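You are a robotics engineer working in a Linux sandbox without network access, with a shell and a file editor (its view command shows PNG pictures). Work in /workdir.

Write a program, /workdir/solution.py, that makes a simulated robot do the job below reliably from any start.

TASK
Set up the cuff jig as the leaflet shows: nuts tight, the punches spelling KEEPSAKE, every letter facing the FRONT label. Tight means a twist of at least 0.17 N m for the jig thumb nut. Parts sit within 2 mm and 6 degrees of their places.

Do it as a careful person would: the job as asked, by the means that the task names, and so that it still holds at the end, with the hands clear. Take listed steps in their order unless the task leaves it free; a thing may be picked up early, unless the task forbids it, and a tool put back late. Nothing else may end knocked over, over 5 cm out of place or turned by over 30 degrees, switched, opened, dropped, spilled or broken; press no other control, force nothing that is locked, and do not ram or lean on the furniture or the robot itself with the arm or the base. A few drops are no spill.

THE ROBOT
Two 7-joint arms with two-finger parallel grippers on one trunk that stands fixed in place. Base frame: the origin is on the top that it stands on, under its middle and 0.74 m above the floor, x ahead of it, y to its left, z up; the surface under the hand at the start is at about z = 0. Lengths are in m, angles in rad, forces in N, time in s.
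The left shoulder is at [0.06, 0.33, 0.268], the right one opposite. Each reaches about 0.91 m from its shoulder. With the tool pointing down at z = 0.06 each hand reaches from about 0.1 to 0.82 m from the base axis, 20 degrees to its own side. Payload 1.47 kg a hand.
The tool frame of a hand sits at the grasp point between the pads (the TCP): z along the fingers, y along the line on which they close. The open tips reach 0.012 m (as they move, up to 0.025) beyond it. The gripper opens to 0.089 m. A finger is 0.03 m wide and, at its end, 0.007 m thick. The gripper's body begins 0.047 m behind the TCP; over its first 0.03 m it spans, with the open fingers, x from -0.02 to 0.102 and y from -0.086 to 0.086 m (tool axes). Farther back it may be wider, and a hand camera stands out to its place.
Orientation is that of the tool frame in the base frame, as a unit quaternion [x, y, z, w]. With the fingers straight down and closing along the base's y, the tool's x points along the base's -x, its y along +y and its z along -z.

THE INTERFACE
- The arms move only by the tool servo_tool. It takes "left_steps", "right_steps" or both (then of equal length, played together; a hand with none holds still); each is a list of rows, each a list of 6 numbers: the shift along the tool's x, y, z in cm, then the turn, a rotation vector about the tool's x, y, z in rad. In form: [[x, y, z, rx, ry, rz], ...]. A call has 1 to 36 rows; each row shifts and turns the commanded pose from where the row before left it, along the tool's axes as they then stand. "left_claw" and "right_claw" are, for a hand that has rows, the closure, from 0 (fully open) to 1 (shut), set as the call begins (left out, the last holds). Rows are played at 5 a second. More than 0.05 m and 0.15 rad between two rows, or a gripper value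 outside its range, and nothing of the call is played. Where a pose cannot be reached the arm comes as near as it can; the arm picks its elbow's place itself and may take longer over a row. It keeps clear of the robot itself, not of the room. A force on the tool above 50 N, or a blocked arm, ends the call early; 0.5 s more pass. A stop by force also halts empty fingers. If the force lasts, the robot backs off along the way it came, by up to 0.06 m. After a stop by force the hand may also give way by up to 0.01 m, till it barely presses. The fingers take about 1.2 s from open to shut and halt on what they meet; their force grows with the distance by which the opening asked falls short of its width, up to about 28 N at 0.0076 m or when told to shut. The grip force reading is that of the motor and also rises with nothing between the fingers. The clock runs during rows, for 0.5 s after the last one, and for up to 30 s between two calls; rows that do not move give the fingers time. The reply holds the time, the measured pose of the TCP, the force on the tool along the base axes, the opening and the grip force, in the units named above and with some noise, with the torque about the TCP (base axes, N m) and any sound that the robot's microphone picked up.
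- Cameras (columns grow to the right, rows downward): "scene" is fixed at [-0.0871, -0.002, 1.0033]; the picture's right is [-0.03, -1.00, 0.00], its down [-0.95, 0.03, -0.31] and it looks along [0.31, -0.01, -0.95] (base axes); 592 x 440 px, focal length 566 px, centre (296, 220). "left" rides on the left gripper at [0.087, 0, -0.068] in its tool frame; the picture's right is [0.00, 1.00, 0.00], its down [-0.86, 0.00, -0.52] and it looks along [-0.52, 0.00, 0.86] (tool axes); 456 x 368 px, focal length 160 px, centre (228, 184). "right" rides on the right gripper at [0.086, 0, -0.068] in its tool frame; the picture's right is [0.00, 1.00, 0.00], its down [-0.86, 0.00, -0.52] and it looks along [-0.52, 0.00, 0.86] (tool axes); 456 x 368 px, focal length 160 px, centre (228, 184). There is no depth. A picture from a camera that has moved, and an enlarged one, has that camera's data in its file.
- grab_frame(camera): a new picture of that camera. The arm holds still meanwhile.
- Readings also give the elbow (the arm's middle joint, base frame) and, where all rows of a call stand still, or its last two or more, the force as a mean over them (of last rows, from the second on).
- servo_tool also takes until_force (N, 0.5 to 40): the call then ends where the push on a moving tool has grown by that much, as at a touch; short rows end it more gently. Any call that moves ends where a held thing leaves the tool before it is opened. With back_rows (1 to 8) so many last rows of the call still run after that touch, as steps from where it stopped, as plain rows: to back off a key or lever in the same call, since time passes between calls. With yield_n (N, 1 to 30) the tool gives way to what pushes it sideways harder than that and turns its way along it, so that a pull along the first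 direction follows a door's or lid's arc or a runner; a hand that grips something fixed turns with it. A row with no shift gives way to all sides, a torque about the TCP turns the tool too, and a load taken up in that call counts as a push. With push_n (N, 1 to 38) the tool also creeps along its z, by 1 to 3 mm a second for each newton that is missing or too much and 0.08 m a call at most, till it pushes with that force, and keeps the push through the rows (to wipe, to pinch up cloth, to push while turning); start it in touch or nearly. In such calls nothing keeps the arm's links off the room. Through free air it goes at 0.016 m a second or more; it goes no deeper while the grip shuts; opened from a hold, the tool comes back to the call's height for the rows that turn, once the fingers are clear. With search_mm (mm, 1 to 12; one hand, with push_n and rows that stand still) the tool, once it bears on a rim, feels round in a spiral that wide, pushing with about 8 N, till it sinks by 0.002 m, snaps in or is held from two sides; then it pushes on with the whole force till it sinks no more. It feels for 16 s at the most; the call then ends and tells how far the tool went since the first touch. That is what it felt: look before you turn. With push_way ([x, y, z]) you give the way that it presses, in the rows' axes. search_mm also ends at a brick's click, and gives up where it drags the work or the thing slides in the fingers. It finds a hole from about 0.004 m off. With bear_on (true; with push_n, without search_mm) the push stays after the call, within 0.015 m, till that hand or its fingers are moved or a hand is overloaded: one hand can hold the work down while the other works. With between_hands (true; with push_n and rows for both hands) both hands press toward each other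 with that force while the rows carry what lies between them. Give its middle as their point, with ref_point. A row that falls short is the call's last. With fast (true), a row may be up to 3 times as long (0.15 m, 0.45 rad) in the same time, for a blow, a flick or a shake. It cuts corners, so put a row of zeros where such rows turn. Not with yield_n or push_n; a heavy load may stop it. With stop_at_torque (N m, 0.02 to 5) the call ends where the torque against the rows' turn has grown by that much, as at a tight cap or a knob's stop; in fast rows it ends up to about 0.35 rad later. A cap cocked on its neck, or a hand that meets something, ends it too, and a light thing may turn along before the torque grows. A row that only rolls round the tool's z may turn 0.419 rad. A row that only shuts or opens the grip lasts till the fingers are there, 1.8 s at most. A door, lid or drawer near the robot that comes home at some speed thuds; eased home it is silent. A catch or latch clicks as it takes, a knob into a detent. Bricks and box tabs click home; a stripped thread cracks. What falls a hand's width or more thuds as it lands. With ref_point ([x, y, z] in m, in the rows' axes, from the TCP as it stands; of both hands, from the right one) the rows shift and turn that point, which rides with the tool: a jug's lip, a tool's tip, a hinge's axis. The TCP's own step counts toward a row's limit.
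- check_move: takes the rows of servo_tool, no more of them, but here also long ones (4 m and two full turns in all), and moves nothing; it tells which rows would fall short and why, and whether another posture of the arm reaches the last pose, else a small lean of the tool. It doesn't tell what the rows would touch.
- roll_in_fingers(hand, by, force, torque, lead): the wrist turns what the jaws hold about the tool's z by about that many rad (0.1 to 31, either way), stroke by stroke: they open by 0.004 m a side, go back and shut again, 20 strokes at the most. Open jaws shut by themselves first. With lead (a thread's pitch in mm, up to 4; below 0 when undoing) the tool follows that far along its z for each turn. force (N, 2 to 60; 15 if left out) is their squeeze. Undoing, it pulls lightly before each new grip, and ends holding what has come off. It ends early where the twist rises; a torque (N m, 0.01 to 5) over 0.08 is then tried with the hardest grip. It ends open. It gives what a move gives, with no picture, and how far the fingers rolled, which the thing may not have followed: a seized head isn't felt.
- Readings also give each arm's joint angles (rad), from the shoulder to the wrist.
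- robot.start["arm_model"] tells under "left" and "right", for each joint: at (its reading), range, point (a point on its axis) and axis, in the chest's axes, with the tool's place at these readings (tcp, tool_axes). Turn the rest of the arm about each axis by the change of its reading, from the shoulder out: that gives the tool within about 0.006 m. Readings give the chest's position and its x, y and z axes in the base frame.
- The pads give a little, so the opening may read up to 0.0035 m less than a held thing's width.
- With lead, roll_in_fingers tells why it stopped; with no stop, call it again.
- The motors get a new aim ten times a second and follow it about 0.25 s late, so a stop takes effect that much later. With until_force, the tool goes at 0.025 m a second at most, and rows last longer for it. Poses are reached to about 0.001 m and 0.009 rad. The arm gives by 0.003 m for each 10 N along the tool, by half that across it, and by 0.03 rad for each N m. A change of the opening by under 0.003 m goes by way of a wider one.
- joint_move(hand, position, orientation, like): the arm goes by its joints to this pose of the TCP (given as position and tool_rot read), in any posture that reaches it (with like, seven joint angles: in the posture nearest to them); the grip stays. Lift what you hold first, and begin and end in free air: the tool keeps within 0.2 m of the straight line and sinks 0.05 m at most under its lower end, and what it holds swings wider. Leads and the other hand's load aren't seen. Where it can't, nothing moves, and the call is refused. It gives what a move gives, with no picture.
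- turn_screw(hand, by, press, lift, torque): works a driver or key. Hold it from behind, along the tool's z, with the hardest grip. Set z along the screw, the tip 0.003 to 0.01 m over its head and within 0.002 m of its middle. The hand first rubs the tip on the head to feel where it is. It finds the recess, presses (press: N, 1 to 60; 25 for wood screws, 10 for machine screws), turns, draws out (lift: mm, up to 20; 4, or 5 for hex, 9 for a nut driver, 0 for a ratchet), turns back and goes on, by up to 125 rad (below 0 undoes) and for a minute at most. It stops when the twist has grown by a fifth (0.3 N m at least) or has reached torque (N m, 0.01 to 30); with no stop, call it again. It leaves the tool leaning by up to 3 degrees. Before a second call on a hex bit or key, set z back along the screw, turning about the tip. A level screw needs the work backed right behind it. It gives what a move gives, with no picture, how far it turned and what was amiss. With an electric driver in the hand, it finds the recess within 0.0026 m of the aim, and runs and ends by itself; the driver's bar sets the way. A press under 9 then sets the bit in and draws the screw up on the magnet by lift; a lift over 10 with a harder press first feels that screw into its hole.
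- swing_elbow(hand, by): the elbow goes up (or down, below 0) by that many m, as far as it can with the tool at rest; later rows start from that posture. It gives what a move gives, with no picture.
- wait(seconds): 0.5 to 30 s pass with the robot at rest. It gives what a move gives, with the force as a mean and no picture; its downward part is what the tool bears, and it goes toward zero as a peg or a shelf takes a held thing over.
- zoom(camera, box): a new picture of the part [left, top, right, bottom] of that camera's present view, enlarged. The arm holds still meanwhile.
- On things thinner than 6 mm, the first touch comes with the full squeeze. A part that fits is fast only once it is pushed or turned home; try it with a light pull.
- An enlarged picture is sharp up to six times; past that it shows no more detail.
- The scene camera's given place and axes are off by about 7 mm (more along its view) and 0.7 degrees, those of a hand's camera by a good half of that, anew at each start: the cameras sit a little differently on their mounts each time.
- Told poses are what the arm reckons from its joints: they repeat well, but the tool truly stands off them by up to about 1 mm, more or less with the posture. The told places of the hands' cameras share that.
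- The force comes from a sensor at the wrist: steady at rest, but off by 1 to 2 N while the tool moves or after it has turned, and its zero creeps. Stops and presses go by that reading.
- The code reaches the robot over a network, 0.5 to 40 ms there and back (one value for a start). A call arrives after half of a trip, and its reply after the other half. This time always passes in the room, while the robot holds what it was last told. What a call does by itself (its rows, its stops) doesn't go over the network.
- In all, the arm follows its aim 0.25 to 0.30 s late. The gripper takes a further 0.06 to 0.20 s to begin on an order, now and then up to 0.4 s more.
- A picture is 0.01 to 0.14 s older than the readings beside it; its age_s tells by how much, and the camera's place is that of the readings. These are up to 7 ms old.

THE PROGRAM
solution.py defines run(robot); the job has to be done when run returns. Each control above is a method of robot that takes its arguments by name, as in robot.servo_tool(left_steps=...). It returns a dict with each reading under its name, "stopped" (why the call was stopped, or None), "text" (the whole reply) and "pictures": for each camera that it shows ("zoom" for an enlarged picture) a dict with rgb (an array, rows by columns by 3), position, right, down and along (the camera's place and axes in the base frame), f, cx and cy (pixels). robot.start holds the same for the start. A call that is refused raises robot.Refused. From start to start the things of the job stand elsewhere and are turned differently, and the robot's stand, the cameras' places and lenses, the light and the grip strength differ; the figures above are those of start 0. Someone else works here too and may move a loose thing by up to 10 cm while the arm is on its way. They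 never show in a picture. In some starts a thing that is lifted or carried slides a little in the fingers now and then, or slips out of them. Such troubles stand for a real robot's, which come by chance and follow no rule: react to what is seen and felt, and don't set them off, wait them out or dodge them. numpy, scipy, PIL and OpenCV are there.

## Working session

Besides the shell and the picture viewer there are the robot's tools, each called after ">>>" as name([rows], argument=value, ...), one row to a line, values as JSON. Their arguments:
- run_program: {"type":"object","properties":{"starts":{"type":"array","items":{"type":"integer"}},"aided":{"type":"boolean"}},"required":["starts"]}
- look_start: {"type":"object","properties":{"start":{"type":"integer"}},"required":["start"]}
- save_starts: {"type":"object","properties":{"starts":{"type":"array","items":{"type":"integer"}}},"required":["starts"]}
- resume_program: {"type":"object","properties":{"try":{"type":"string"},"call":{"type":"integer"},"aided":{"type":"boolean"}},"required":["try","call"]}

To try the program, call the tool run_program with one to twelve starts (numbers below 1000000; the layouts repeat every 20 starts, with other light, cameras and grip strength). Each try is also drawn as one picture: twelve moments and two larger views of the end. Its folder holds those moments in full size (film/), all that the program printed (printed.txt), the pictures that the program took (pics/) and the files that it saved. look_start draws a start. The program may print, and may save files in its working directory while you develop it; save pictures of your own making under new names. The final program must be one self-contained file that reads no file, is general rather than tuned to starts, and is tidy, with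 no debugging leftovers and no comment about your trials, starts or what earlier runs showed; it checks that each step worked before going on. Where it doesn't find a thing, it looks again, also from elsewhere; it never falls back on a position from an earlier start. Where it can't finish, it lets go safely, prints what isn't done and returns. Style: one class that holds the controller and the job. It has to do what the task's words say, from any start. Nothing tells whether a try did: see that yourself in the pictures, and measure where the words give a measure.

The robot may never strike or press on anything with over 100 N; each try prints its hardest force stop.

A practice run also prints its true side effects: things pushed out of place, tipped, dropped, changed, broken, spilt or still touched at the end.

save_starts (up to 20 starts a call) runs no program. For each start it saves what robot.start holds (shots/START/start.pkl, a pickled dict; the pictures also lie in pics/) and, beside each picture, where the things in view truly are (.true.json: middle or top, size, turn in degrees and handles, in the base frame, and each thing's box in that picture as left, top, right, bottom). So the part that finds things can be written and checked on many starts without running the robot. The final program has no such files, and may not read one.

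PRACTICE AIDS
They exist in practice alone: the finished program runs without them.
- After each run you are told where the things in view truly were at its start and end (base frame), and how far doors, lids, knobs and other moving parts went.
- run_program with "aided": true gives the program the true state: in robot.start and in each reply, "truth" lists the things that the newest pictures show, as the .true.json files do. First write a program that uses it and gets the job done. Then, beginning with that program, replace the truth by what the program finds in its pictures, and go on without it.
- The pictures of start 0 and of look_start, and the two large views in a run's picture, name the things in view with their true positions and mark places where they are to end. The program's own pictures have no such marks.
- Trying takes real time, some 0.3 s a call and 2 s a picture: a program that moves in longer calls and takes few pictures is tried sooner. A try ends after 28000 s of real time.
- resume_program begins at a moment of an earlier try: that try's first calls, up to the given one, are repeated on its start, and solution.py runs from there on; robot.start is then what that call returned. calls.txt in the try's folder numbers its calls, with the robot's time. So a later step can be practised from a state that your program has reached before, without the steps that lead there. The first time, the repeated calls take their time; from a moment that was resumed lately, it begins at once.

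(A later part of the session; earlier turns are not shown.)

```bash
cd /workdir && cat lg.sh sm.sh; sed -n 335,530p runs/023_start47/log.txt | cut -c1-200
```

```text
#!/bin/sh
# lg.sh run from-pattern [to-pattern] : condensed log
sed -n "/$2/,/${3:-^END}/p" /workdir/runs/$1/log.txt | grep -v -E "zoom$" | sed -E 's/ cpu [0-9.]+//; s/ +/ /g; s/array//g; s/\{.head pan, tilt.: \[[^]]*\]//; s/ T \[[^]]*\] q \[[^]]*\]//; s/stopped in row ([0-9]+) \(([a-z]+) hand\): the force on the tool changed.*/TOUCH \1/'
#!/bin/sh
# sm.sh run... : one-line summary of steps and anomalies
for r in "$@"; do echo "== $r: $(grep -E '^>> (mount|tighten)' /workdir/runs/$r/log.txt | sed -E 's/>> mount //; s/>> tighten /T-/; s/ call /@/; s/punch /p/; s/ \(.\)//; s/ nut//; s/guide //' | tr '\n' ' ') $(grep '^END' /workdir/runs/$r/log.txt | cut -c1-60)"
grep -n -E '(pick|glimpsed|screw|seated) .*-> False|(put|recognise|track|plan|sight) .*-> None|drag|lay_down|REFUSED|Error' /workdir/runs/$r/log.txt | sed -E 's/ cpu [0-9.]+//; s/ +/ /g' | cut -c1-${W:-130} | head -${N:-12}; done
   plan right nut -> ('grasp', array([ -5.5,  -1.5,  23.6, -21.6, 163.7,   2.8]), 'jig', array([ 92.,   0.,  67.,  -0.,  -0., -90.]))   cpu 2.7
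     . 236 joint r t 448.4 [ 240.7 -354.6  124.5  178.4  -15.1   -0. ] w 88.4 F [0.7, -0.2, -0.8]   
     . 237 servo r t 450.2 [ 240.6 -354.6  124.3  178.5  -15.1   -0. ] w 32.8 F [1.0, 0.1, -1.1]   
     . 238 servo r t 453.0 [ 240.9 -354.5   70.   178.5  -15.1   -0. ] w 32.8 F [0.0, 0.3, 0.3]   
     . 239 zoom
   track right nut -> [ 234.4 -354.9   14.4   -0.     0.   163.5] [0.99] ERR [-0.6  0.1 -0.6] tilt 0/0.0 cpu 0.0
     . 240 servo r t 454.1 [ 239.7 -355.4   61.6  178.5  -15.1   -0. ] w 32.8 F [0.0, 0.0, 0.1]   
   settle -> None  [-0.4 -0.4 -0.4  0.   0.1 -0. ] cpu 0.0
     . 241 servo r t 455.8 [ 240.6 -354.3   37.6  178.5  -14.7    0.1] w 32.8 F [0.3, -0.4, -0.1]   
     . 242 servo r t 457.6 [ 240.7 -354.4   37.6  178.5  -14.7    0.1] w 23.9 F [0.2, -0.3, 0.1]   
   pick right nut -> True   cpu 0.1
     . 243 servo r t 458.4 [ 240.1 -354.4   46.   178.5  -14.7    0.1] w 23.9 F [0.0, -0.2, -0.5]   
     . 244 servo r t 460.9 [ 239.8 -281.9  118.9 -173.7  -14.5    0.7] w 0.0 F [-0.1, -0.5, -0.2] T [0.07, 0.0, -0.02] q [0.11, -0.679, 0.136, 2.916, 0.108, 1.157, 0.04] stopped in row 10 (right hand)
   carry right nut -> None   cpu 0.0
   put right nut -> None   cpu 0.0
     . 245 servo r t 462.3 [ 239.8 -282.   118.9 -173.7  -14.5    0.7] w 32.0 F [-0.1, -0.6, 0.1]   
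     . 246 servo r t 463.5 [ 239.8 -282.1  154.  -173.7  -14.5    0.7] w 32.0 F [-0.1, -0.3, -0.1]   
     . 247 servo r t 465.1 [ 239.6 -282.   154.4 -173.7  -14.5    0.7] w 88.4 F [-0.1, -0.2, -0.2]   
>> locate jig call 247
     . 248 joint r t 468.2 [ 200.1 -119.2  142.1  116.3   -0.     0.2] w 88.4 F [0.1, 0.0, -0.1]   
     . 249 zoom
     . 250 joint r t 471.5 [ 200.2 -119.4  142.5 -123.6   -0.1    0.1] w 88.4 F [0.0, -0.5, -0.2]   
     . 251 zoom
     . 252 joint r t 474.7 [ 200.2 -119.3  142.1   -3.9    0.     0.2] w 88.4 F [-0.6, -0.4, 0.8]   
     . 253 zoom
   recognise jig -> [ 200.2 -119.6    7.5    0.    -0.   -90.3] [0.73, 0.73] ERR [ 0.2  0.4 -1. ] tilt 0/0.0 cpu 0.6
>> locate right nut call 253
     . 254 joint r t 483.9 [ 274.4 -262.9  162.2   77.2   -0.1    0.1] w 88.4 F [-0.1, -0.4, 0.2]   
     . 255 zoom
     . 256 joint r t 487.2 [ 274.3 -262.9  161.9 -162.5    0.    -0. ] w 88.4 F [0.5, -0.5, -0.2]   
     . 257 zoom
     . 258 joint r t 490.4 [ 274.3 -262.6  162.3  -42.7    0.     0.1] w 88.4 F [-0.4, -0.3, 0.4]   
     . 259 zoom
   recognise right nut -> None   cpu 0.0
     . 260 joint r t 497.0 [ 274.3 -263.2  162.5   77.2    0.     0. ] w 88.4 F [-0.3, -0.4, 0.1]   
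     . 261 zoom
     . 262 joint r t 500.2 [ 274.3 -262.9  162.1 -162.5   -0.1    0.1] w 88.4 F [0.2, -0.5, 0.0]   
     . 263 zoom
     . 264 joint r t 503.4 [ 274.4 -262.6  162.5  -42.5    0.     0.1] w 88.4 F [-0.5, -0.3, 0.3]   
     . 265 zoom
     . 266 joint r t 509.4 [ 278.4 -371.5  148.4   49.    -0.1   -0.2] w 88.4 F [-0.3, -0.4, 0.2]   
     . 267 zoom
     . 268 joint r t 512.6 [ 278.3 -371.9  148.4  169.1   -0.    -0.1] w 88.4 F [0.1, -0.2, -0.4]   
     . 269 zoom
     . 270 joint r t 515.8 [ 278.2 -371.8  148.2  -70.9    0.     0. ] w 88.4 F [0.1, -0.4, 0.2]   
     . 271 zoom
   recognise right nut -> [ 228.2 -370.7   14.1  -12.6 -179.6   -0. ] [0.91, 0.89, 0.81, 0.8, 0.81] ERR [-0.8  0.3 -0.9] tilt 180/180.0 cpu 0.2
>> review call 271
     . 272 servo r t 517.9 [ 278.2 -371.8  148.2  -70.9    0.2    0. ] w 88.4 F [-0.1, -0.4, 0.0]   
>> locate jig call 272
     . 273 joint r t 523.4 [ 200.2 -119.5  142.4  116.4    0.1   -0.1] w 88.4 F [0.2, -0.5, -0.5]   
     . 274 zoom
     . 275 joint r t 526.6 [ 200.1 -119.5  142.1 -123.7    0.1    0.1] w 88.4 F [0.2, -0.3, 0.0]   
     . 276 zoom
     . 277 joint r t 529.8 [ 199.9 -119.5  142.5   -3.4    0.1    0.1] w 88.4 F [-0.8, 0.0, 0.7]   
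     . 278 zoom
   recognise jig -> [ 200.1 -119.6    7.5   -0.    -0.   -90.2] [0.72, 0.72] ERR [ 0.1  0.4 -1. ] tilt 0/0.0 cpu 0.4
     . 279 joint r t 538.0 [ 200.2 -119.6  177.3  116.2    0.1   -0.1] w 88.4 F [-0.2, -0.6, -0.3]   
     . 280 zoom
     . 281 zoom
     . 282 joint r t 541.3 [ 200.  -119.5  177.5 -123.7    0.1   -0.1] w 88.4 F [-0.1, -0.4, -0.3]   
     . 283 zoom
     . 284 zoom
     . 285 joint r t 544.5 [ 199.8 -119.7  177.1   -3.7   -0.     0. ] w 88.4 F [-0.6, -0.3, 0.5]   
     . 286 zoom
     . 287 zoom
   recognise left nut -> [200.9 -27.4  74.3   0.   -0.   94.8] [0.91, 0.5] ERR [-0.1  0.6 -0.7] tilt 0/0.0 cpu 0.2
   seated left nut -> True  [  -0.2    0.4   -0.2   -0.    -0.  -175. ] cpu 0.0
   seated left nut -> True  [  -0.2    0.4   -0.2   -0.    -0.  -175. ] cpu 0.0
   seated right nut -> False  [ 158.9   29.2  -60.4  118.3 -135.6   -0. ] cpu 0.0
>> mount right nut call 287
   plan right nut -> ('grasp', array([ -0.6,   0. , -23.1,  23.5,  -0. , 178.5]), None, array([348. ,  14. ,  14.5, 127.3, 127.3,   0. ]))   cpu 2.6
     . 288 joint r t 550.5 [ 228.4 -371.2  123.2  171.7  -14.9   -0.1] w 88.4 F [0.2, -0.4, -0.1]   
     . 289 servo r t 552.1 [ 228.4 -371.   123.   171.8  -14.9   -0.1] w 32.4 F [0.1, -0.5, 0.0]   
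     . 290 servo r t 554.9 [ 228.6 -371.2   70.2  172.1  -15.1   -0.1] w 32.4 F [-0.5, -0.1, 0.0]   
     . 291 zoom
   track right nut -> [ 227.7 -370.8   14.1  -12.6 -179.6   -0. ] [0.94] ERR [-1.3  0.2 -0.9] tilt 180/180.0 cpu 0.0
     . 292 servo r t 556.0 [ 229.2 -371.2   61.4  171.7  -15.1    0.4] w 32.4 F [0.2, 0.1, 0.0]   
   settle -> None  [ 0.9 -0.3  0.2 -0.4  0.1 -0.1] cpu 0.0
     . 293 servo r t 558.0 [ 228.4 -370.2   36.7  171.8  -15.1   -0.1] w 32.4 F [-0.1, 0.1, -0.2]   
     . 294 servo r t 560.0 [ 228.4 -370.5   36.7  171.8  -15.1   -0.1] w 23.2 F [-0.2, 0.0, 0.0]   
   pick right nut -> True   cpu 0.1
     . 295 servo r t 560.8 [ 228.  -370.3   44.6  171.9  -15.1   -0.1] w 23.2 F [-0.4, 0.2, -0.3]   
     . 296 servo r t 566.4 [347.4  13.7  53.2  90.2 -15.3  -0. ] w 22.9 F [-0.4, -0.2, -0.1]   
   carry right nut -> None   cpu 0.0
     . 297 zoom
   sight right nut -> [2] [0.93, 0.85, 0.45, 0.29, 0.44, 0.46, 0.26, 0.22, 0.16, 0.12, 0.08, 0.05, 0.03, 0.9] slid [-0.1 -0.  -0.4 -0.  -0.   0. ] ERR [ 0.4  0.5 -1. ] tilt 180/179.7 cpu 0.5
     . 298 servo r t 568.1 [347.3  13.3  42.2  89.8 -14.8   0. ] w 22.9 F [-0.1, 0.1, 0.0]   
   settle -> None  [-0.7 -0.  -0.5 -0.2  0.  -0.2] cpu 0.0
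     . 299 zoom
   sight right nut -> [2] [0.94, 0.85, 0.42, 0.41, 0.48, 0.47, 0.3, 0.23, 0.12, 0.12, 0.09, 0.07, 0.01, 0.84] slid [-0.2 -0.  -0.4 -0.  -0.1  0. ] ERR [ 0.3  0.9 -1. ] tilt 179/179.9 cpu 0.5
     . 300 servo r t 569.6 [348.3  13.1  43.1  90.2 -14.8  -0. ] w 22.9 F [0.1, 0.0, -0.8]   
     . 301 servo r t 570.4 [348.1  13.4  42.8  89.8 -14.8   0. ] w 22.9 F [-0.3, 0.0, -0.5]   
   settle -> None  [ 0.1  0.1  0.2 -0.1  0.  -0.2] cpu 0.0
     . 302 servo r t 572.3 [348.2  13.4  36.5  89.8 -14.8  -0.1] w 22.9 F [0.1, 0.2, 0.5] T [-0.03, 0.01, 0.0] q [0.377, 0.241, 0.459, 2.489, 0.278, 0.255, 2.126] stopped in row 6 (right hand): the fo
   lower [ 348.    13.3   36.6 -119.3  119.3   15.6] -> -0.13321910642890344   cpu 0.0
   put right nut -> [348.   14.   14.5 127.3 127.3   0. ]   cpu 1.0
     . 303 servo r t 573.5 [348.2  13.4  36.4  89.8 -14.8   0. ] w 32.0 F [0.2, 0.2, 0.3]   
     . 304 servo r t 574.7 [347.5  13.1  71.6  89.8 -14.8  -0.1] w 32.0 F [0.0, 0.2, 0.6]   
     . 305 servo r t 576.5 [347.   13.1  71.7  89.7 -14.8  -0.1] w 88.7 F [0.3, 0.2, 0.2]   
>> locate jig call 305
     . 306 servo r t 577.5 [347.3  12.8 126.4  89.7 -15.   -0.1] w 88.7 F [0.4, 0.1, 0.2]   
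     . 307 joint r t 579.1 [ 200.  -119.5  142.5  116.5    0.    -0.2] w 88.7 F [0.4, 0.3, -0.1]   
     . 308 zoom
     . 309 joint r t 582.3 [ 199.7 -119.6  142.2 -123.7    0.    -0. ] w 88.7 F [0.3, 0.3, 0.0]   
     . 310 zoom
     . 311 joint r t 585.5 [ 199.6 -119.6  142.6   -3.4   -0.     0. ] w 88.7 F [-0.4, 0.1, 0.7]   
     . 312 zoom
   recognise jig -> [ 200.2 -119.6    7.5    0.    -0.   -90.2] [0.69, 0.69] ERR [ 0.2  0.4 -1. ] tilt 0/0.0 cpu 0.4
>> locate right nut call 312
     . 313 joint r t 593.4 [348.1  13.8 149.6 110.1   0.   -0. ] w 88.7 F [0.4, 0.3, -0.3]   
     . 314 zoom
     . 315 joint r t 596.6 [ 347.8   14.   149.4 -129.9   -0.1   -0. ] w 88.7 F [0.3, -0.1, -0.2]   
     . 316 zoom
     . 317 joint r t 599.9 [348.3  13.9 149.1  -9.8   0.    0.1] w 88.7 F [-0.6, 0.1, 0.7]   
     . 318 zoom
   recognise right nut -> [ 348.3   13.2   14.   -38.3 -175.9   -0. ] [0.87, 0.86, 0.86, 0.86, 0.87, 0.79, 0.79, 0.79] ERR [ 0.3  0.2 -1. ] tilt 180/nan cpu 0.5
   seated right nut -> False  [-225.3  147.8  -60.5   97.5 -151.3    0. ] cpu 0.0
>> mount right nut call 318
   plan right nut -> ('grasp', array([  0. ,   0. , -19.4,   0. ,   0. ,   0. ]), None, array([348. ,  78. ,  14.5, 180. ,   0. ,   0. ]))   cpu 0.7
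     . 319 joint r t 603.1 [348.7  12.9  64.9 -24.5   0.1  -0.2] w 88.7 F [-0.2, 0.2, 0.2]   
     . 320 servo r t 604.8 [348.7  13.   64.9 -24.4   0.1  -0.1] w 32.0 F [-0.2, 0.0, 0.4]   
     . 321 servo r t 605.5 [347.7  13.   65.6 -25.1   0.1  -0.1] w 32.0 F [0.1, 0.3, 0.4]   
     . 322 zoom
   track right nut -> [348.   13.   14.   38.3 175.9  -0. ] [0.88] ERR [ 0.  0. -1.] tilt 180/180.0 cpu 0.0
     . 323 servo r t 606.6 [348.9  13.6  57.7 -24.4  -0.2   0.5] w 32.0 F [-0.1, -0.1, -0.1]   
   settle -> None  [ 0.9  0.6  0.3  0.4 -0.4  0.2] cpu 0.0
     . 324 servo r t 608.6 [347.7  12.8  32.9 -24.5   0.1  -0.2] w 32.0 F [-0.4, -0.2, -0.1]   
     . 325 servo r t 610.5 [347.8  13.   33.2 -24.5   0.1  -0.1] w 23.2 F [0.3, 0.3, 0.8]   
   pick right nut -> True   cpu 0.1
     . 326 servo r t 611.2 [347.5  13.2  40.5 -24.5   0.1  -0.2] w 23.2 F [-0.3, -0.3, -0.3]   
     . 327 servo r t 614.5 [349.7  42.8  51.  -95.3   0.2  -0.3] w 0.0 F [0.4, -0.4, -0.4] T [0.06, 0.05, 0.0] q [1.04, 0.297, -0.131, 2.232, 0.077, 0.616, -0.628] stopped in row 14 (right hand): the 
   carry right nut -> None   cpu 0.0
   put right nut -> None   cpu 0.0
     . 328 servo r t 615.9 [350.   42.5  51.  -95.3   0.2  -0.3] w 32.0 F [0.4, -0.4, -0.5]   
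     . 329 servo r t 617.1 [349.9  41.6  86.2 -95.3   0.2  -0.3] w 32.0 F [0.7, 0.0, -0.6]   
     . 330 servo r t 618.7 [350.1  41.7  86.2 -95.3   0.2  -0.3] w 88.7 F [0.5, 0.0, -0.4]   
>> locate jig call 330
     . 331 servo r t 619.7 [350.1  41.9 123.1 -95.3   0.3  -0.2] w 88.7 F [0.5, -0.3, -0.1]   
     . 332 joint r t 623.5 [ 200.3 -119.8  142.6  116.2    0.1    0.4] w 88.7 F [0.7, -0.3, -0.7]   
     . 333 zoom
     . 334 joint r t 626.8 [ 199.8 -119.5  142.3 -123.8   -0.     0. ] w 88.7 F [0.6, -0.2, -0.8]   
     . 335 zoom
     . 336 joint r t 630.2 [ 199.8 -119.4  143.    -3.7    0.     0.1] w 88.7 F [-0.2, -0.2, 0.2]   
     . 337 zoom
   recognise jig -> [ 200.5 -119.9    7.5    0.    -0.   -90.2] [0.57, 0.57] ERR [ 0.5  0.1 -1. ] tilt 0/0.0 cpu 0.5
>> locate right nut call 337
     . 338 joint r t 639.1 [350.   43.  162.4 112.4  -0.    0.2] w 88.7 F [0.3, -0.1, -0.7]   
     . 339 zoom
     . 340 joint r t 642.3 [ 349.5   43.3  162.2 -127.9   -0.1    0.2] w 88.7 F [0.4, -0.4, -0.8]   
     . 341 zoom
     . 342 joint r t 645.5 [349.9  43.  162.   -7.6   0.1  -0. ] w 88.7 F [-0.1, -0.2, 0.2]   
     . 343 zoom
   recognise right nut -> [ 348.8   29.8   14.3   -4.8 -179.9   -0. ] [0.88, 0.87, 0.86, 0.85, 0.76, 0.73, 0.73] ERR [-0.2 -0.2 -0.7] tilt 180/nan cpu 0.4
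>> review call 343
     . 344 servo r t 647.8 [349.9  43.  162.   -7.7   0.1  -0. ] w 88.7 F [-0.2, -0.2, 0.3]   
>> locate jig call 344
     . 345 joint r t 653.4 [ 200.5 -120.1  143.   116.2    0.1   -0.2] w 88.7 F [0.4, -0.5, -0.6]   
     . 346 zoom
     . 347 joint r t 656.6 [ 200.3 -120.1  142.8 -123.9   -0.1    0.1] w 88.7 F [0.5, -0.4, -0.9]   
     . 348 zoom
     . 349 joint r t 659.8 [ 200.4 -119.7  142.    -3.8   -0.1    0.1] w 88.7 F [-0.1, -0.3, 0.2]   
     . 350 zoom
   recognise jig -> [ 200.2 -119.7    7.5   -0.    -0.   -90.2] [0.72, 0.72] ERR [ 0.2  0.3 -1. ] tilt 0/0.0 cpu 0.4
     . 351 joint r t 669.0 [ 200.4 -119.8  177.3  116.4    0.1   -0.1] w 88.7 F [0.4, -0.2, -0.5]   
     . 352 zoom
     . 353 zoom
     . 354 joint r t 672.3 [ 200.2 -119.8  176.8 -123.7    0.1   -0.1] w 88.7 F [0.4, -0.3, -0.7]   
     . 355 zoom
     . 356 zoom
     . 357 joint r t 675.5 [ 200.  -119.9  177.1   -3.7    0.1   -0. ] w 88.7 F [-0.5, 0.2, 0.4]   
     . 358 zoom
     . 359 zoom
   recognise left nut -> [200.8 -27.2  74.1   0.   -0.   93. ] [0.87, 0.5] ERR [-0.2  0.8 -0.9] tilt 0/0.0 cpu 0.2
   seated left nut -> True  [  -0.5    0.2   -0.4   -0.    -0.  -176.8] cpu 0.0
   seated left nut -> True  [  -0.5    0.2   -0.4   -0.    -0.  -176.8] cpu 0.0
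   seated right nut -> False  [-242.   148.   -60.1  124.1 -130.4   -0. ] cpu 0.0
>> mount right nut call 359
   plan right nut -> ('grasp', array([  0. ,   0. , -19.4,   0. ,   0. ,   0. ]), None, array([348. ,  78. ,  14.5, 180. ,   0. ,   0. ]))   cpu 1.1
     . 360 joint r t 678.9 [349.4  30.  123.8  -3.3   0.1  -0.1] w 88.7 F [-0.2, 0.2, 0.4]   
     . 361 servo r t 680.5 [349.   29.9 123.6  -3.3  -0.   -0.1] w 32.0 F [-0.4, 0.0, 0.7]   
     . 362 servo r t 683.5 [349.   29.9  66.3  -2.9  -0.   -0.1] w 32.0 F [0.3, 0.0, -0.3]   
     . 363 zoom
   track right nut -> [349.   29.6  14.4   4.8 179.9  -0. ] [0.9] ERR [-0.  -0.4 -0.6] tilt 180/180.0 cpu 0.0
     . 364 servo r t 684.5 [348.8  29.7  57.2  -2.9  -0.   -0.1] w 32.0 F [0.0, -0.1, 0.0]   
   settle -> None  [-0.2  0.1 -0.6 -0.1  0.   0.2] cpu 0.0
     . 365 servo r t 686.4 [348.5  29.5  33.5  -3.3   0.    0.3] w 32.0 F [0.0, 0.0, 0.0]   
     . 366 servo r t 688.1 [348.8  29.7  34.5  -3.3   0.    0.3] w 23.6 F [0.2, 0.1, 1.4]   
   pick right nut -> True   cpu 0.1
     . 367 servo r t 689.0 [348.3  29.3  41.9  -3.3   0.    0.3] w 23.6 F [0.1, -0.3, -0.5]   
     . 368 servo r t 696.2 [ 348.8   78.    50.5 -179.9    0.1    0. ] w 23.6 F [0.5, -0.3, -1.2]   
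   carry right nut -> None   cpu 0.0
     . 369 zoom
   sight right nut -> [2] [0.95, 0.93, 0.46, 0.42, 0.39, 0.36, 0.29, 0.31, 0.36, 0.34, 0.21, 0.23, 0.08, 0.96] slid [ 0.5  0.  -0.3  0.  -0.3  0. ] ERR [ 1.4 -0.   0.6] tilt 180/179.8 cpu 0.7
     . 370 servo r t 698.2 [ 346.5   77.4   39.3 -179.8    0.1    0. ] w 23.6 F [-0.1, 0.1, -0.4]   
     . 371 servo r t 699.0 [348.2  78.3  39.2 179.7   0.1  -0. ] w 23.6 F [0.1, 0.2, -0.4]   
```

```bash
cd /workdir && grep -n -E "^>> mount right|plan right|recognise right nut|put right|pick right|lower " runs/023_start47/log.txt | sed -E 's/ +/ /g; s/array//g; s/\[[0-9., ]+\] ERR/ERR/' | cut -c1-190
```

```text
75: recognise right nut -> None cpu 0.0
82: recognise right nut -> [ 234.8 -354.6 14.3 0. -0. 163.5] ERR [-0.2 0.4 -0.7] tilt 0/0.0 cpu 0.2
124: lower [ 199.7 -119.6 52.4 127.1 127.1 -0.4] -> 5.921553234638672 cpu 0.0
156: lower [ 199.6 -119.5 52.8 126.9 126.8 -1. ] -> 1.2757534432164945 cpu 0.0
217: lower [ 200. -80.1 79.5 127.2 -127.2 0.2] -> 2.905174207665908 cpu 0.0
253: lower [ 201. -80.3 80.1 126.1 -126.8 1.7] -> -0.05132227389972854 cpu 0.0
311: lower [196.1 -30.4 97.9 -42.2 159.9 5.6] -> 0.4291662353081023 cpu 0.0
334:>> mount right nut call 235
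335: plan right nut -> ('grasp', ([ -5.5, -1.5, 23.6, -21.6, 163.7, 2.8]), 'jig', ([ 92., 0., 67., -0., -0., -90.])) cpu 2.7
345: pick right nut -> True cpu 0.1
349: put right nut -> None cpu 0.0
368: recognise right nut -> None cpu 0.0
381: recognise right nut -> [ 228.2 -370.7 14.1 -12.6 -179.6 -0. ] ERR [-0.8 0.3 -0.9] tilt 180/180.0 cpu 0.2
405:>> mount right nut call 287
406: plan right nut -> ('grasp', ([ -0.6, 0. , -23.1, 23.5, -0. , 178.5]), None, ([348. , 14. , 14.5, 127.3, 127.3, 0. ])) cpu 2.6
416: pick right nut -> True cpu 0.1
430: lower [ 348. 13.3 36.6 -119.3 119.3 15.6] -> -0.13321910642890344 cpu 0.0
431: put right nut -> [348. 14. 14.5 127.3 127.3 0. ] cpu 1.0
451: recognise right nut -> [ 348.3 13.2 14. -38.3 -175.9 -0. ] ERR [ 0.3 0.2 -1. ] tilt 180/nan cpu 0.5
453:>> mount right nut call 318
454: plan right nut -> ('grasp', ([ 0. , 0. , -19.4, 0. , 0. , 0. ]), None, ([348. , 78. , 14.5, 180. , 0. , 0. ])) cpu 0.7
464: pick right nut -> True cpu 0.1
468: put right nut -> None cpu 0.0
488: recognise right nut -> [ 348.8 29.8 14.3 -4.8 -179.9 -0. ] ERR [-0.2 -0.2 -0.7] tilt 180/nan cpu 0.4
512:>> mount right nut call 359
513: plan right nut -> ('grasp', ([ 0. , 0. , -19.4, 0. , 0. , 0. ]), None, ([348. , 78. , 14.5, 180. , 0. , 0. ])) cpu 1.1
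523: pick right nut -> True cpu 0.1
539: lower [347.9 78. 33.7 180. -0. -0. ] -> 1.005668293999058 cpu 0.0
540: put right nut -> [348. 78. 14.5 180. 0. 0. ] cpu 1.4
560: recognise right nut -> [ 347.7 78.7 14. -48.6 -173.3 -0. ] ERR [-0.3 -0.3 -1. ] tilt 180/180.0 cpu 0.4
562:>> mount right nut call 392
563: plan right nut -> ('grasp', ([ 0. , 0. , -19.4, -0. , -0. , -150. ]), None, ([348. , 70. , 14.5, 0. , 180. , 0. ])) cpu 0.9
573: pick right nut -> True cpu 0.1
586: lower [347.4 70.4 32.8 173.2 -46.4 3.7] -> 1.0489507461460192 cpu 0.0
587: put right nut -> [348. 70. 14.5 0. 180. 0. ] cpu 1.5
607: recognise right nut -> [ 347.9 70.5 14.1 -40.7 -175.3 -0. ] ERR [-0.1 -0.5 -0.9] tilt 180/180.0 cpu 0.4
609:>> mount right nut call 422
610: plan right nut -> ('grasp', ([ 0. , 0. , -19.4, -0. , -0. , -150. ]), None, ([356. , 6. , 14.5, 166.3, 68.9, 0. ])) cpu 1.1
620: pick right nut -> True cpu 0.1
634: lower [ 356.3 6.1 33. 23.5 -178.2 0. ] -> 0.183528224373255 cpu 0.0
635: put right nut -> [356. 6. 14.5 166.3 68.9 0. ] cpu 1.9
655: recognise right nut -> [ 356.2 6.1 14.1 28.2 -177.8 0. ] ERR [ 0.2 0.1 -0.9] tilt 180/180.0 cpu 0.4
657:>> mount right nut call 453
658: plan right nut -> ('grasp', ([ 0. , 0. , -19.4, -0. , -0. , -150. ]), None, ([348. , 70. , 14.5, 166.3, 68.9, 0. ])) cpu 0.7
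668: pick right nut -> True cpu 0.1
684: lower [ 348.5 70.1 33.2 23.4 -178.1 0.1] -> 0.055369136421596465 cpu 0.0
685: put right nut -> [348. 70. 14.5 166.3 68.9 0. ] cpu 1.8
705: recognise right nut -> [ 348. 70.3 14.1 -157.4 -87.2 -0. ] ERR [ 0. 0.3 -0.9] tilt 180/180.0 cpu 0.4
707:>> mount right nut call 486
708: plan right nut -> ('grasp', ([ 0. , 0. , -19.4, 0. , 0. , -75. ]), None, ([348. , 30. , 14.5, 127.3, 127.3, 0. ])) cpu 1.2
718: pick right nut -> True cpu 0.1
734: lower [ 347.8 30.1 32.9 -23.5 -178.3 -0. ] -> 0.444680990485125 cpu 0.0
735: put right nut -> [348. 30. 14.5 127.3 127.3 0. ] cpu 1.8
755: recognise right nut -> [ 348.2 29.7 14. 52.7 -172.1 0. ] ERR [ 0.2 -0.3 -1. ] tilt 180/180.0 cpu 0.6
757:>> mount right nut call 519
758: plan right nut -> ('grasp', ([ 0. , 0. , -19.4, -0. , -0. , -150. ]), None, ([356. , 6. , 14.5, 166.3, 68.9, 0. ])) cpu 1.0
768: pick right nut -> True cpu 0.1
784: lower [ 356. 6. 34.1 23.5 -178.2 0.1] -> -0.177607120000836 cpu 0.0
785: put right nut -> [356. 6. 14.5 166.3 68.9 0. ] cpu 1.7
805: recognise right nut -> [ 355.3 6.5 14.2 -66.8 -167.1 -0. ] ERR [ 0.3 -0.5 -0.8] tilt 180/180.0 cpu 0.4
807:>> mount right nut call 552
808: plan right nut -> ('grasp', ([ 10.6, 6.1, -20. , 3.9, -14.7, 29.8]), None, ([364. , -2. , 19.2, 80.9, -46.7, 46.7])) cpu 1.4
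818: pick right nut -> True cpu 0.1
868: put right nut -> None cpu 7.7
869: plan right nut -> ('grasp', ([ 10.6, 6.1, -21.5, 3.9, -14.7, 29.8]), None, ([364. , -2. , 19.2, 80.9, -46.7, 46.7])) cpu 0.1
918: put right nut -> None cpu 6.9
941: recognise right nut -> [ 316.6 -321.4 18.7 69. -69.5 69. ] ERR [-0.4 -0.4 -0.3] tilt 90/90.0 cpu 0.3
965:>> mount right nut call 652
966: plan right nut -> ('grasp', ([ 21.6, -0. , 14.9, -155.9, 0. , 90. ]), 'jig', ([92., 0., 67., 0., 0., 60.])) cpu 0.1
976: pick right nut -> True cpu 0.1
995: lower [ 218. -222.3 89.4 -138.9 37.7 80.5] -> 0.34007142796291134 cpu 0.0
996: put right nut -> [ 199.5 -211.5 74.8 -0. -0. -30.4] cpu 1.5
1016: recognise right nut -> [ 199.9 -211.7 73.9 -0. -0. -122.2] ERR [-0.1 0.3 -1.1] tilt 0/0.0 cpu 0.2
1059: recognise right nut -> [ 199.7 -211.7 74.4 -0. -0. -119.8] ERR [-0.3 0.3 -0.6] tilt 0/0.0 cpu 0.2
1123: recognise right nut -> [ 199.9 -211.8 68.5 -0. -0. -124. ] ERR [-0.1 -0.8 -0.5] tilt 0/0.0 cpu 0.2
1162: lower [201.1 -69. 111.4 127.4 126.8 -0.4] -> 0.6920259280599197 cpu 0.0
1199: lower [ 201.2 -95. 110.9 127.1 -127.4 0. ] -> 0.26882030634105547 cpu 0.0
1251: lower [ 201.3 -108.8 111.2 126.8 -127.4 0.5] -> 0.2619614151995222 cpu 0.0
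1303: lower [ 200.6 -122.1 111.5 -127.5 -127. -0.1] -> 0.6691562021143085 cpu 0.0
1340: lower [ 201. -137.1 112.1 -126.9 127.3 0.4] -> -0.6984868082212756 cpu 0.0
1376: lower [ 201.1 -150.5 111.3 126.9 -127.4 0.3] -> 1.2220628447143156 cpu 0.0
1497: lower [ 225.9 112.9 75.8 0.1 -121.3 0. ] -> 0.2403091916144291 cpu 0.0
1549: lower [ 200.8 -164. 111.3 126.9 -127.4 0.3] -> 0.7264403203125624 cpu 0.0
1585: lower [ 200.9 -177.9 111.5 127.5 127. -0.1] -> 0.34341851987232985 cpu 0.0
```

```bash
cd /workdir && cat src/a_geo.py src/c_plan.py
```

```text
"""Set up the cuff jig: blank, guide bar, two tight thumb nuts, punches that spell KEEPSAKE.

Lengths are in mm, turns in degrees, poses are 4x4 matrices in the base frame.  Things are
found by matching the edges of their shapes in pictures of the working hand's camera.
"""
from functools import cache
from itertools import chain, combinations, islice, product
from types import SimpleNamespace as Record

import cv2
import numpy as np
from numpy.linalg import inv, norm
from scipy.optimize import least_squares
from scipy.spatial.transform import Rotation

WORD = "KEEPSAKE"
TWIST = 0.25  # N m, safely over the 0.17 N m that counts as tight
UP = np.array([0.0, 0.0, 1.0])
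SIDES = (-1, 1)


# ---------------------------------------------------------------- poses

def frame(shift=(0, 0, 0), turn=(0, 0, 0)):
    """Pose, or stack of poses, from a shift and a rotation vector."""
    shift, turn = np.broadcast_arrays(np.asarray(shift, float), np.radians(turn))
    pose = np.tile(np.eye(4), shift.shape[:-1] + (1, 1))
    axes = Rotation.from_rotvec(turn.reshape(-1, 3).copy()).as_matrix()
    pose[..., :3, :3] = axes.reshape(shift.shape + (3,))
    pose[..., :3, 3] = shift
    return pose


def yawed(degrees):
    return frame(turn=np.multiply.outer(degrees, UP))


QUARTER_TURNS = yawed([0, 90, 180, 270])


def raised(pose, height):
    return frame(UP * height) @ pose


def placed(pose, points):
    """Points (n x 3) given in a pose's frame, for one pose or a stack."""
    return np.asarray(points, float) @ pose[..., :3, :3].swapaxes(-1, -2) + pose[..., None, :3, 3]


def turn_of(pose):
    return Rotation.from_matrix(pose[..., :3, :3]).as_rotvec(degrees=True)


def apart(a, b):
    """Distance and angle between two poses."""
    return norm(a[..., :3, 3] - b[..., :3, 3], axis=-1), norm(turn_of(inv(a) @ b), axis=-1)


def second(pair):
    return pair[1]


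def unit(vectors):
    return vectors / (norm(vectors, axis=-1, keepdims=True) + 1e-12)


def along(start, end):
    """Frame at start with its x towards end and its y level."""
    pose = frame(start)
    x = unit(np.subtract(end, start))
    y = unit(np.cross(UP + [0, 1e-6, 0], x))
    pose[..., :3, :3] = np.stack([x, y, np.cross(x, y)], -1)
    return pose


def downward(position, yaw, pitch=0):
    """Tool pose with the fingers down; a positive pitch turns the camera more downward."""
    return frame(position, UP * yaw) @ frame(turn=[0, 180 + pitch, 0])


# ---------------------------------------------------------------- shapes

def line(a, b, step=3.0):
    """Samples (point, direction) of a straight edge."""
    a, b = np.array(a, float), np.array(b, float)
    count = int(np.clip(norm(b - a) / step, 3, 24))
    share = (np.arange(count)[:, None] + 1) / (count + 1)
    return np.c_[a + share * (b - a), np.tile(unit(b - a), (count, 1))]


def loop(corners, step=3.0):
    return np.vstack([line(a, b, step) for a, b in zip(corners, np.roll(corners, 1, 0))])


def square(x, half_x, half_y, z):
    return np.array([[x + i * half_x, j * half_y, z] for i, j in ((-1, -1), (1, -1), (1, 1), (-1, 1))])


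def circle(x, radius, z):
    angle = np.linspace(0, 2 * np.pi, int(8 + 2 * radius), endpoint=False)
    cos, sin, zero = np.cos(angle), np.sin(angle), 0 * angle
    return np.c_[x + radius * cos, radius * sin, z + zero, -sin, cos, zero]


def rounded(half_x, half_y, radius, z):
    """Samples of the outline of a rectangle with round corners."""
    corners, inner = circle(0, radius, z), np.array([half_x, half_y]) - radius
    corners[:, :2] += np.sign(corners[:, :2].round(3)) * inner
    sides = loop(square(0, half_x, half_y, z))
    return np.vstack([corners, sides[(abs(sides[:, :2]) < inner).any(1)]])


def corners_of(box):
    return np.array(list(product(*box)))


def edges_of(box):
    return [(a, b) for a, b in combinations(corners_of(box), 2) if np.sum(a != b) == 1]


def skin(box, step=3.0):
    """Points all over the faces of a box."""
    axes = [np.linspace(low, high, int((high - low) / step) + 2) for low, high in box]
    grid = np.stack(np.meshgrid(*axes), -1).reshape(-1, 3)
    return grid[(grid[..., None] == np.array(box)).any((1, 2))]


def as_boxes(rows):
    return np.sort(np.array(rows, float).reshape(-1, 3, 2))


def make_shape(colour, boxes=(), rounds=(), marks=(), step=3.0):
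    """A solid of boxes (x0, x1, y0, y1, z0, z1) and upright cylinders (x, radius, z0, z1)."""
    boxes = as_boxes(boxes)
    edges = [line(a, b, step) for box in boxes for a, b in edges_of(box)]
    edges += [circle(x, radius, z) for x, radius, *ends in rounds for z in ends]
    points = [skin(box) for box in boxes]
    points += [circle(x, radius, z)[:, :3] for x, radius, *ends in rounds for z in np.linspace(*ends, 8)]
    points = np.vstack(points + [mark[:, :3] for mark in marks])
    return Record(colour=colour, boxes=boxes, rounds=rounds, edges=np.vstack(edges + list(marks)),
                  points=points, bounds=np.c_[points.min(0), points.max(0)])


# The jig's x runs along the word, its y away from the FRONT label, its z up from its foot.
STUDS = (-92, 92)
SLOTS = 14 * (np.arange(len(WORD)) - 3.5)
RACK_STANDS = frame(list(product((-51, -17, 17, 51), (-30, 30), [39])))
JIG = make_shape(
    "steel",
    [(-107.6, 107.6, -29.5, 29.5, 0, 17.5), (-76, 76, -6.7, 6.7, 17.4, 27)]
    + [(76 * s, 81 * s, -12.5, 12.5, 17.4, 31) for s in SIDES]
    + [(64 * s, 76 * s, 8.75 * t, 12.5 * t, 17.4, 31) for s in SIDES for t in SIDES],
    [(x, 10, 17.5, 33.5) for x in STUDS] + [(x, 3, 33.5, 66) for x in STUDS],
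    [circle(x, 2, 67) for x in STUDS])
RACK = make_shape("wood", [(-74.2, 74.2, -53.2, 53.2, 0, 22)])
BLANK = make_shape("copper", [(-75, 75, -8, 8, -1, 1)])
BLANK.edges = np.vstack([rounded(75, 8, 5, z) for z in SIDES])
BAR = make_shape(
    "blue", [(-106, 106, -13, 13, -10, 10)],
    marks=[circle(x, 3.7, 10 * s) for x in STUDS for s in SIDES]
    + [loop(square(x, 5.35, 5.35, 10 * s)) for x in SLOTS for s in SIDES])
CHAMFERS = make_shape("blue", marks=[loop(square(x, 6.6, 6.6, 10)) for x in SLOTS])
NUT = make_shape("brass", rounds=[(0, 11.75, -2, 7), (0, 7, -7, -2)],
                 marks=[circle(0, 3.25, 7 * s) for s in SIDES])
PUNCH = make_shape(
    "dark", [(-4.9, 4.9, -4.9, 4.9, -26.8, 35)], step=2.0,
    marks=[loop(square(0, 3.3, 3.3, -35))]
    + [line(a, b) for a, b in zip(square(0, 3.3, 3.3, -35), square(0, 4.9, 4.9, -26.8))])


def fingertip(opening):
    """How far the finger tips reach beyond the TCP."""
    return np.sqrt(55 ** 2 - (opening / 2 - 8.935) ** 2) - 30.04


def hand_boxes(opening):
    """The hand in its tool frame: finger plates, their backs, links, body and, last, the camera."""
    half, tip = opening / 2, fingertip(opening)
    return as_boxes(
        [(-16, 16, s * half, s * (half + 7), tip - 60, tip) for s in SIDES]
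        + [(-11, 11, s * half, s * (half + 14.5), tip - 60, tip - 7) for s in SIDES]
        + [(-16, 16, s * half, s * max(half + 42, 64), -60, tip - 45) for s in SIDES]
        + [(-22, 22, -72, 72, -76, -46), (-40, 42, -72, 72, -140, -76), (-48, 48, -48, 48, -260, -140),
           (30, 120, -25, 25, -160, -52)])


def finger_shape(opening):
    """Edges of the finger plates that the hand's own camera sees."""
    ends = [((15, 1.5, -1.6), (15, 7, -1.6), 0.7), ((15, 7.55, -2), (15, 7.7, -16), 1.5),
            ((-14, 0.35, -1), (14, 0.35, -1), 2), ((-14, 0, -1), (-14, -0.5, -30), 2)]
    corner = np.array([0, opening / 2, fingertip(opening)])
    edges = [line((corner + a) * [1, s, 1], (corner + b) * [1, s, 1], step) for a, b, step in ends for s in SIDES]
    return make_shape("dark", marks=edges)


# The camera's nominal place in the tool frame; its axes are right, down and along the view.
MOUNT = frame([86.6, 0, -67.4], [0, -31.165, 0]) @ yawed(90)


def blocked(points, eye, boxes, rounds=(), slack=0.2):
    """Which points are hidden from the eye by the solids, each shrunk by the slack."""
    ray = eye - points
    ray = np.where(abs(ray) < 1e-9, 1e-9, ray)
    hidden = np.zeros(len(points), bool)
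    for box in boxes:
        a, b = (box[:, 0] + slack - points) / ray, (box[:, 1] - slack - points) / ray
        hidden |= np.minimum(a, b).max(1).clip(0) < np.maximum(a, b).min(1).clip(max=1)
    for x, radius, low, high in rounds:
        offset, length = points[:, :2] - [x, 0], (ray[:, :2] ** 2).sum(1)
        middle = -(offset * ray[:, :2]).sum(1) / length
        spread = np.sqrt((middle ** 2 - ((offset ** 2).sum(1) - (radius - slack) ** 2) / length).clip(0))
        a, b = (low + slack - points[:, 2]) / ray[:, 2], (high - slack - points[:, 2]) / ray[:, 2]
        enter = np.maximum(middle - spread, np.minimum(a, b)).clip(0)
        hidden |= enter < np.minimum(middle + spread, np.maximum(a, b))
    return hidden


def screened(points, eye, scene):
    """Which points are hidden from the eye by any (shape, pose) of the scene."""
    hidden = np.zeros(len(points), bool)
    for shape, pose in scene:
        local = placed(inv(pose), np.vstack([points, eye]))
        hidden |= blocked(local[:-1], local[-1], shape.boxes, shape.rounds)
    return hidden


def distance_to(boxes, points):
    """Distance of points (... x 3) from the nearest box; negative inside."""
    result = np.full(points.shape[:-1], np.inf)
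    for box in boxes:
        beyond = abs(points - box.mean(1)) - np.ptp(box, axis=1) / 2
        result = np.minimum(result, beyond.max(-1))
    return result


# ---------------------------------------------------------------- grasps and room

def pads(depths, offsets, pitches=range(0, 360, 15)):
    """Ways to lay the pads on a spot: their pitch, how far the tips pass it, how far off their middle it is."""
    return {(pitch, depth, offset): depths[depth] + offsets[offset]
            for pitch, depth, offset in product(pitches, depths, offsets)}


def handling(shape, closings, spots, ways, **traits):
    """Give a shape its traits and its grasps, which are tool poses in its frame.

    A grasp combines a closing (turn of the closing axis from y, width), a spot and a way to lay
    the pads on it.  Spots and ways are dictionaries of their costs.
    """
    rows = np.array([[*turn, *spot, pitch, -offset, 0, depth - fingertip(width), width, spots[spot] + cost]
                     for (turn, width), spot, ((pitch, depth, offset), cost) in product(closings, spots, ways.items())])
    poses = frame(rows[:, 3:6], rows[:, :3]) @ frame(turn=np.outer(rows[:, 6], [0, 1, 0])) @ frame(rows[:, 7:10])
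    hull = np.vstack([line(a, b, 8)[:, :3] for a, b in edges_of(shape.bounds)])
    roomy = distance_to(hand_boxes(30)[6:], placed(inv(poses), hull)).min(1) > 6
    vars(shape).update(traits, grasps=poses[roomy], widths=rows[roomy, 10], costs=rows[roomy, 11])


def turns(*vectors):
    return frame(turn=vectors)


# entry: how deep a part goes into its seat; short: how far above it the part may be let go;
# alike: turns that change nothing; mistakes: poses that pictures confuse; stances: ways to
# stand it on the mat, the most useful first.
handling(BLANK, [(UP * yaw, 16) for yaw in (0, 180)],
         {(x, 0, 0): abs(x) / 20 for x in (0, -20, 20, -40, 40)},
         pads({7: 0, 4.5: 0.3}, {0: 0}) | pads({1: 3}, {-15: 0, 15: 0}, (150, 160, 200, 210)),
         entry=4.0, short=1.3, alike=yawed([0, 180]), mistakes=frame([[0, 0, -2], [0, 0, 2]]),
         stances=[turns([0, 0, 0])])
handling(BAR, [(UP * yaw, 26) for yaw in (0, 180)] + [((90 * s, 0, 0), 20) for s in SIDES],
         {(x, 0, 0): abs(x) / 20 for x in range(-80, 81, 20)}, pads({5: 0, 1: 0.7, -3: 2}, {0: 0}),
         entry=33.0, short=2.5, alike=yawed([0, 180]), mistakes=turns([90, 0, 0]),
         stances=[turns([0, 0, 0]), turns([0, 90, 0], [0, -90, 0]), turns([180, 0, 0], [90, 0, 0], [-90, 0, 0])])
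handling(NUT, [(UP * yaw, 23.4) for yaw in range(0, 360, 15)],
         {(0, 0, 2.5): 0}, pads({6: 0, 3: 0.5, 0: 1.5}, {0: 0, -6: 0.5, 6: 0.5}),
         entry=7.0, short=3.0, alike=yawed(np.arange(0, 360, 30)), mistakes=frame([[0, 0, 5]], [180, 0, 0]),
         stances=[turns([0, 0, 0]), frame(turn=[90, 0, 0]) @ yawed(np.arange(0, 360, 30)), turns([180, 0, 0])])
handling(PUNCH, [(UP * yaw, 10) for yaw in range(0, 360, 90)],
         {(0, 0, 25): 0, (0, 0, 10): 0.6, (0, 0, -5): 1.5},
         pads({10: 0, 4: 0.5, 0.5: 1, -2: 2.5}, {0: 0, -10: 0.3, 10: 0.3}),
         entry=25.0, short=6.0, alike=yawed([0]), mistakes=frame([[0, 0, 8.2]], [180, 0, 0]),
         stances=[frame(turn=[90, 0, 0]) @ QUARTER_TURNS])

MAP_CORNER, MAP_SIZE = np.array([-100, -850]), np.array([1000, 1600])


def map_cell(points):
    """Indices into a map of the table, which has cells of 1 mm."""
    index = (np.rint(points[..., :2]).astype(int) - MAP_CORNER).clip(0, MAP_SIZE - 1)
    return index[..., 0], index[..., 1]


def headroom(heights, poses, points):
    """How far the points, given in the poses' frames, stay above a height map."""
    where = placed(poses, points)
    return (where[..., 2] - heights[map_cell(where)]).min()


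@cache
def hand_skin(width, gap):
    """Points on the fingers, from shut on a part to a gap beside it, and on the rest of the hand."""
    shut, opened = hand_boxes(width), hand_boxes(min(width + 2 * gap, 89))
    boxes = np.stack([np.minimum(shut, opened)[..., 0], np.maximum(shut, opened)[..., 1]], -1)
    return np.vstack([skin(box, 4) for box in boxes[:4]]), np.vstack([skin(box, 12) for box in boxes[4:]])


def backed(tool, distance):
    """The tool drawn upward in the plane of its pads."""
    return frame(distance * unit(UP - tool[2, 1] * tool[:3, 1])) @ tool


def levelled(pose, axes, limit=6):
    """The pose with those of its axes that are nearly level made level."""
    for axis in axes:
        slope = np.degrees(np.arcsin(pose[2, axis].clip(-1, 1)))
        if abs(slope) < limit:
            pose = nudged(pose, np.r_[0, 0, 0, slope * unit(np.cross(UP, pose[:3, axis]))], np.eye(3))
    return pose


def target(plan):
    """Where a plan takes its part."""
    return plan.base.pose @ plan.place if plan.base else plan.place


def make_thing(name, shape, base=None, seat=(0, 0, 0), letter=None):
    """A thing of the job; a part has its seat on a base."""
    return Record(name=name, shape=shape, base=base, seat=frame(seat), letter=letter,
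                  pose=None, mounted=False, tight=False, tries=0)
```

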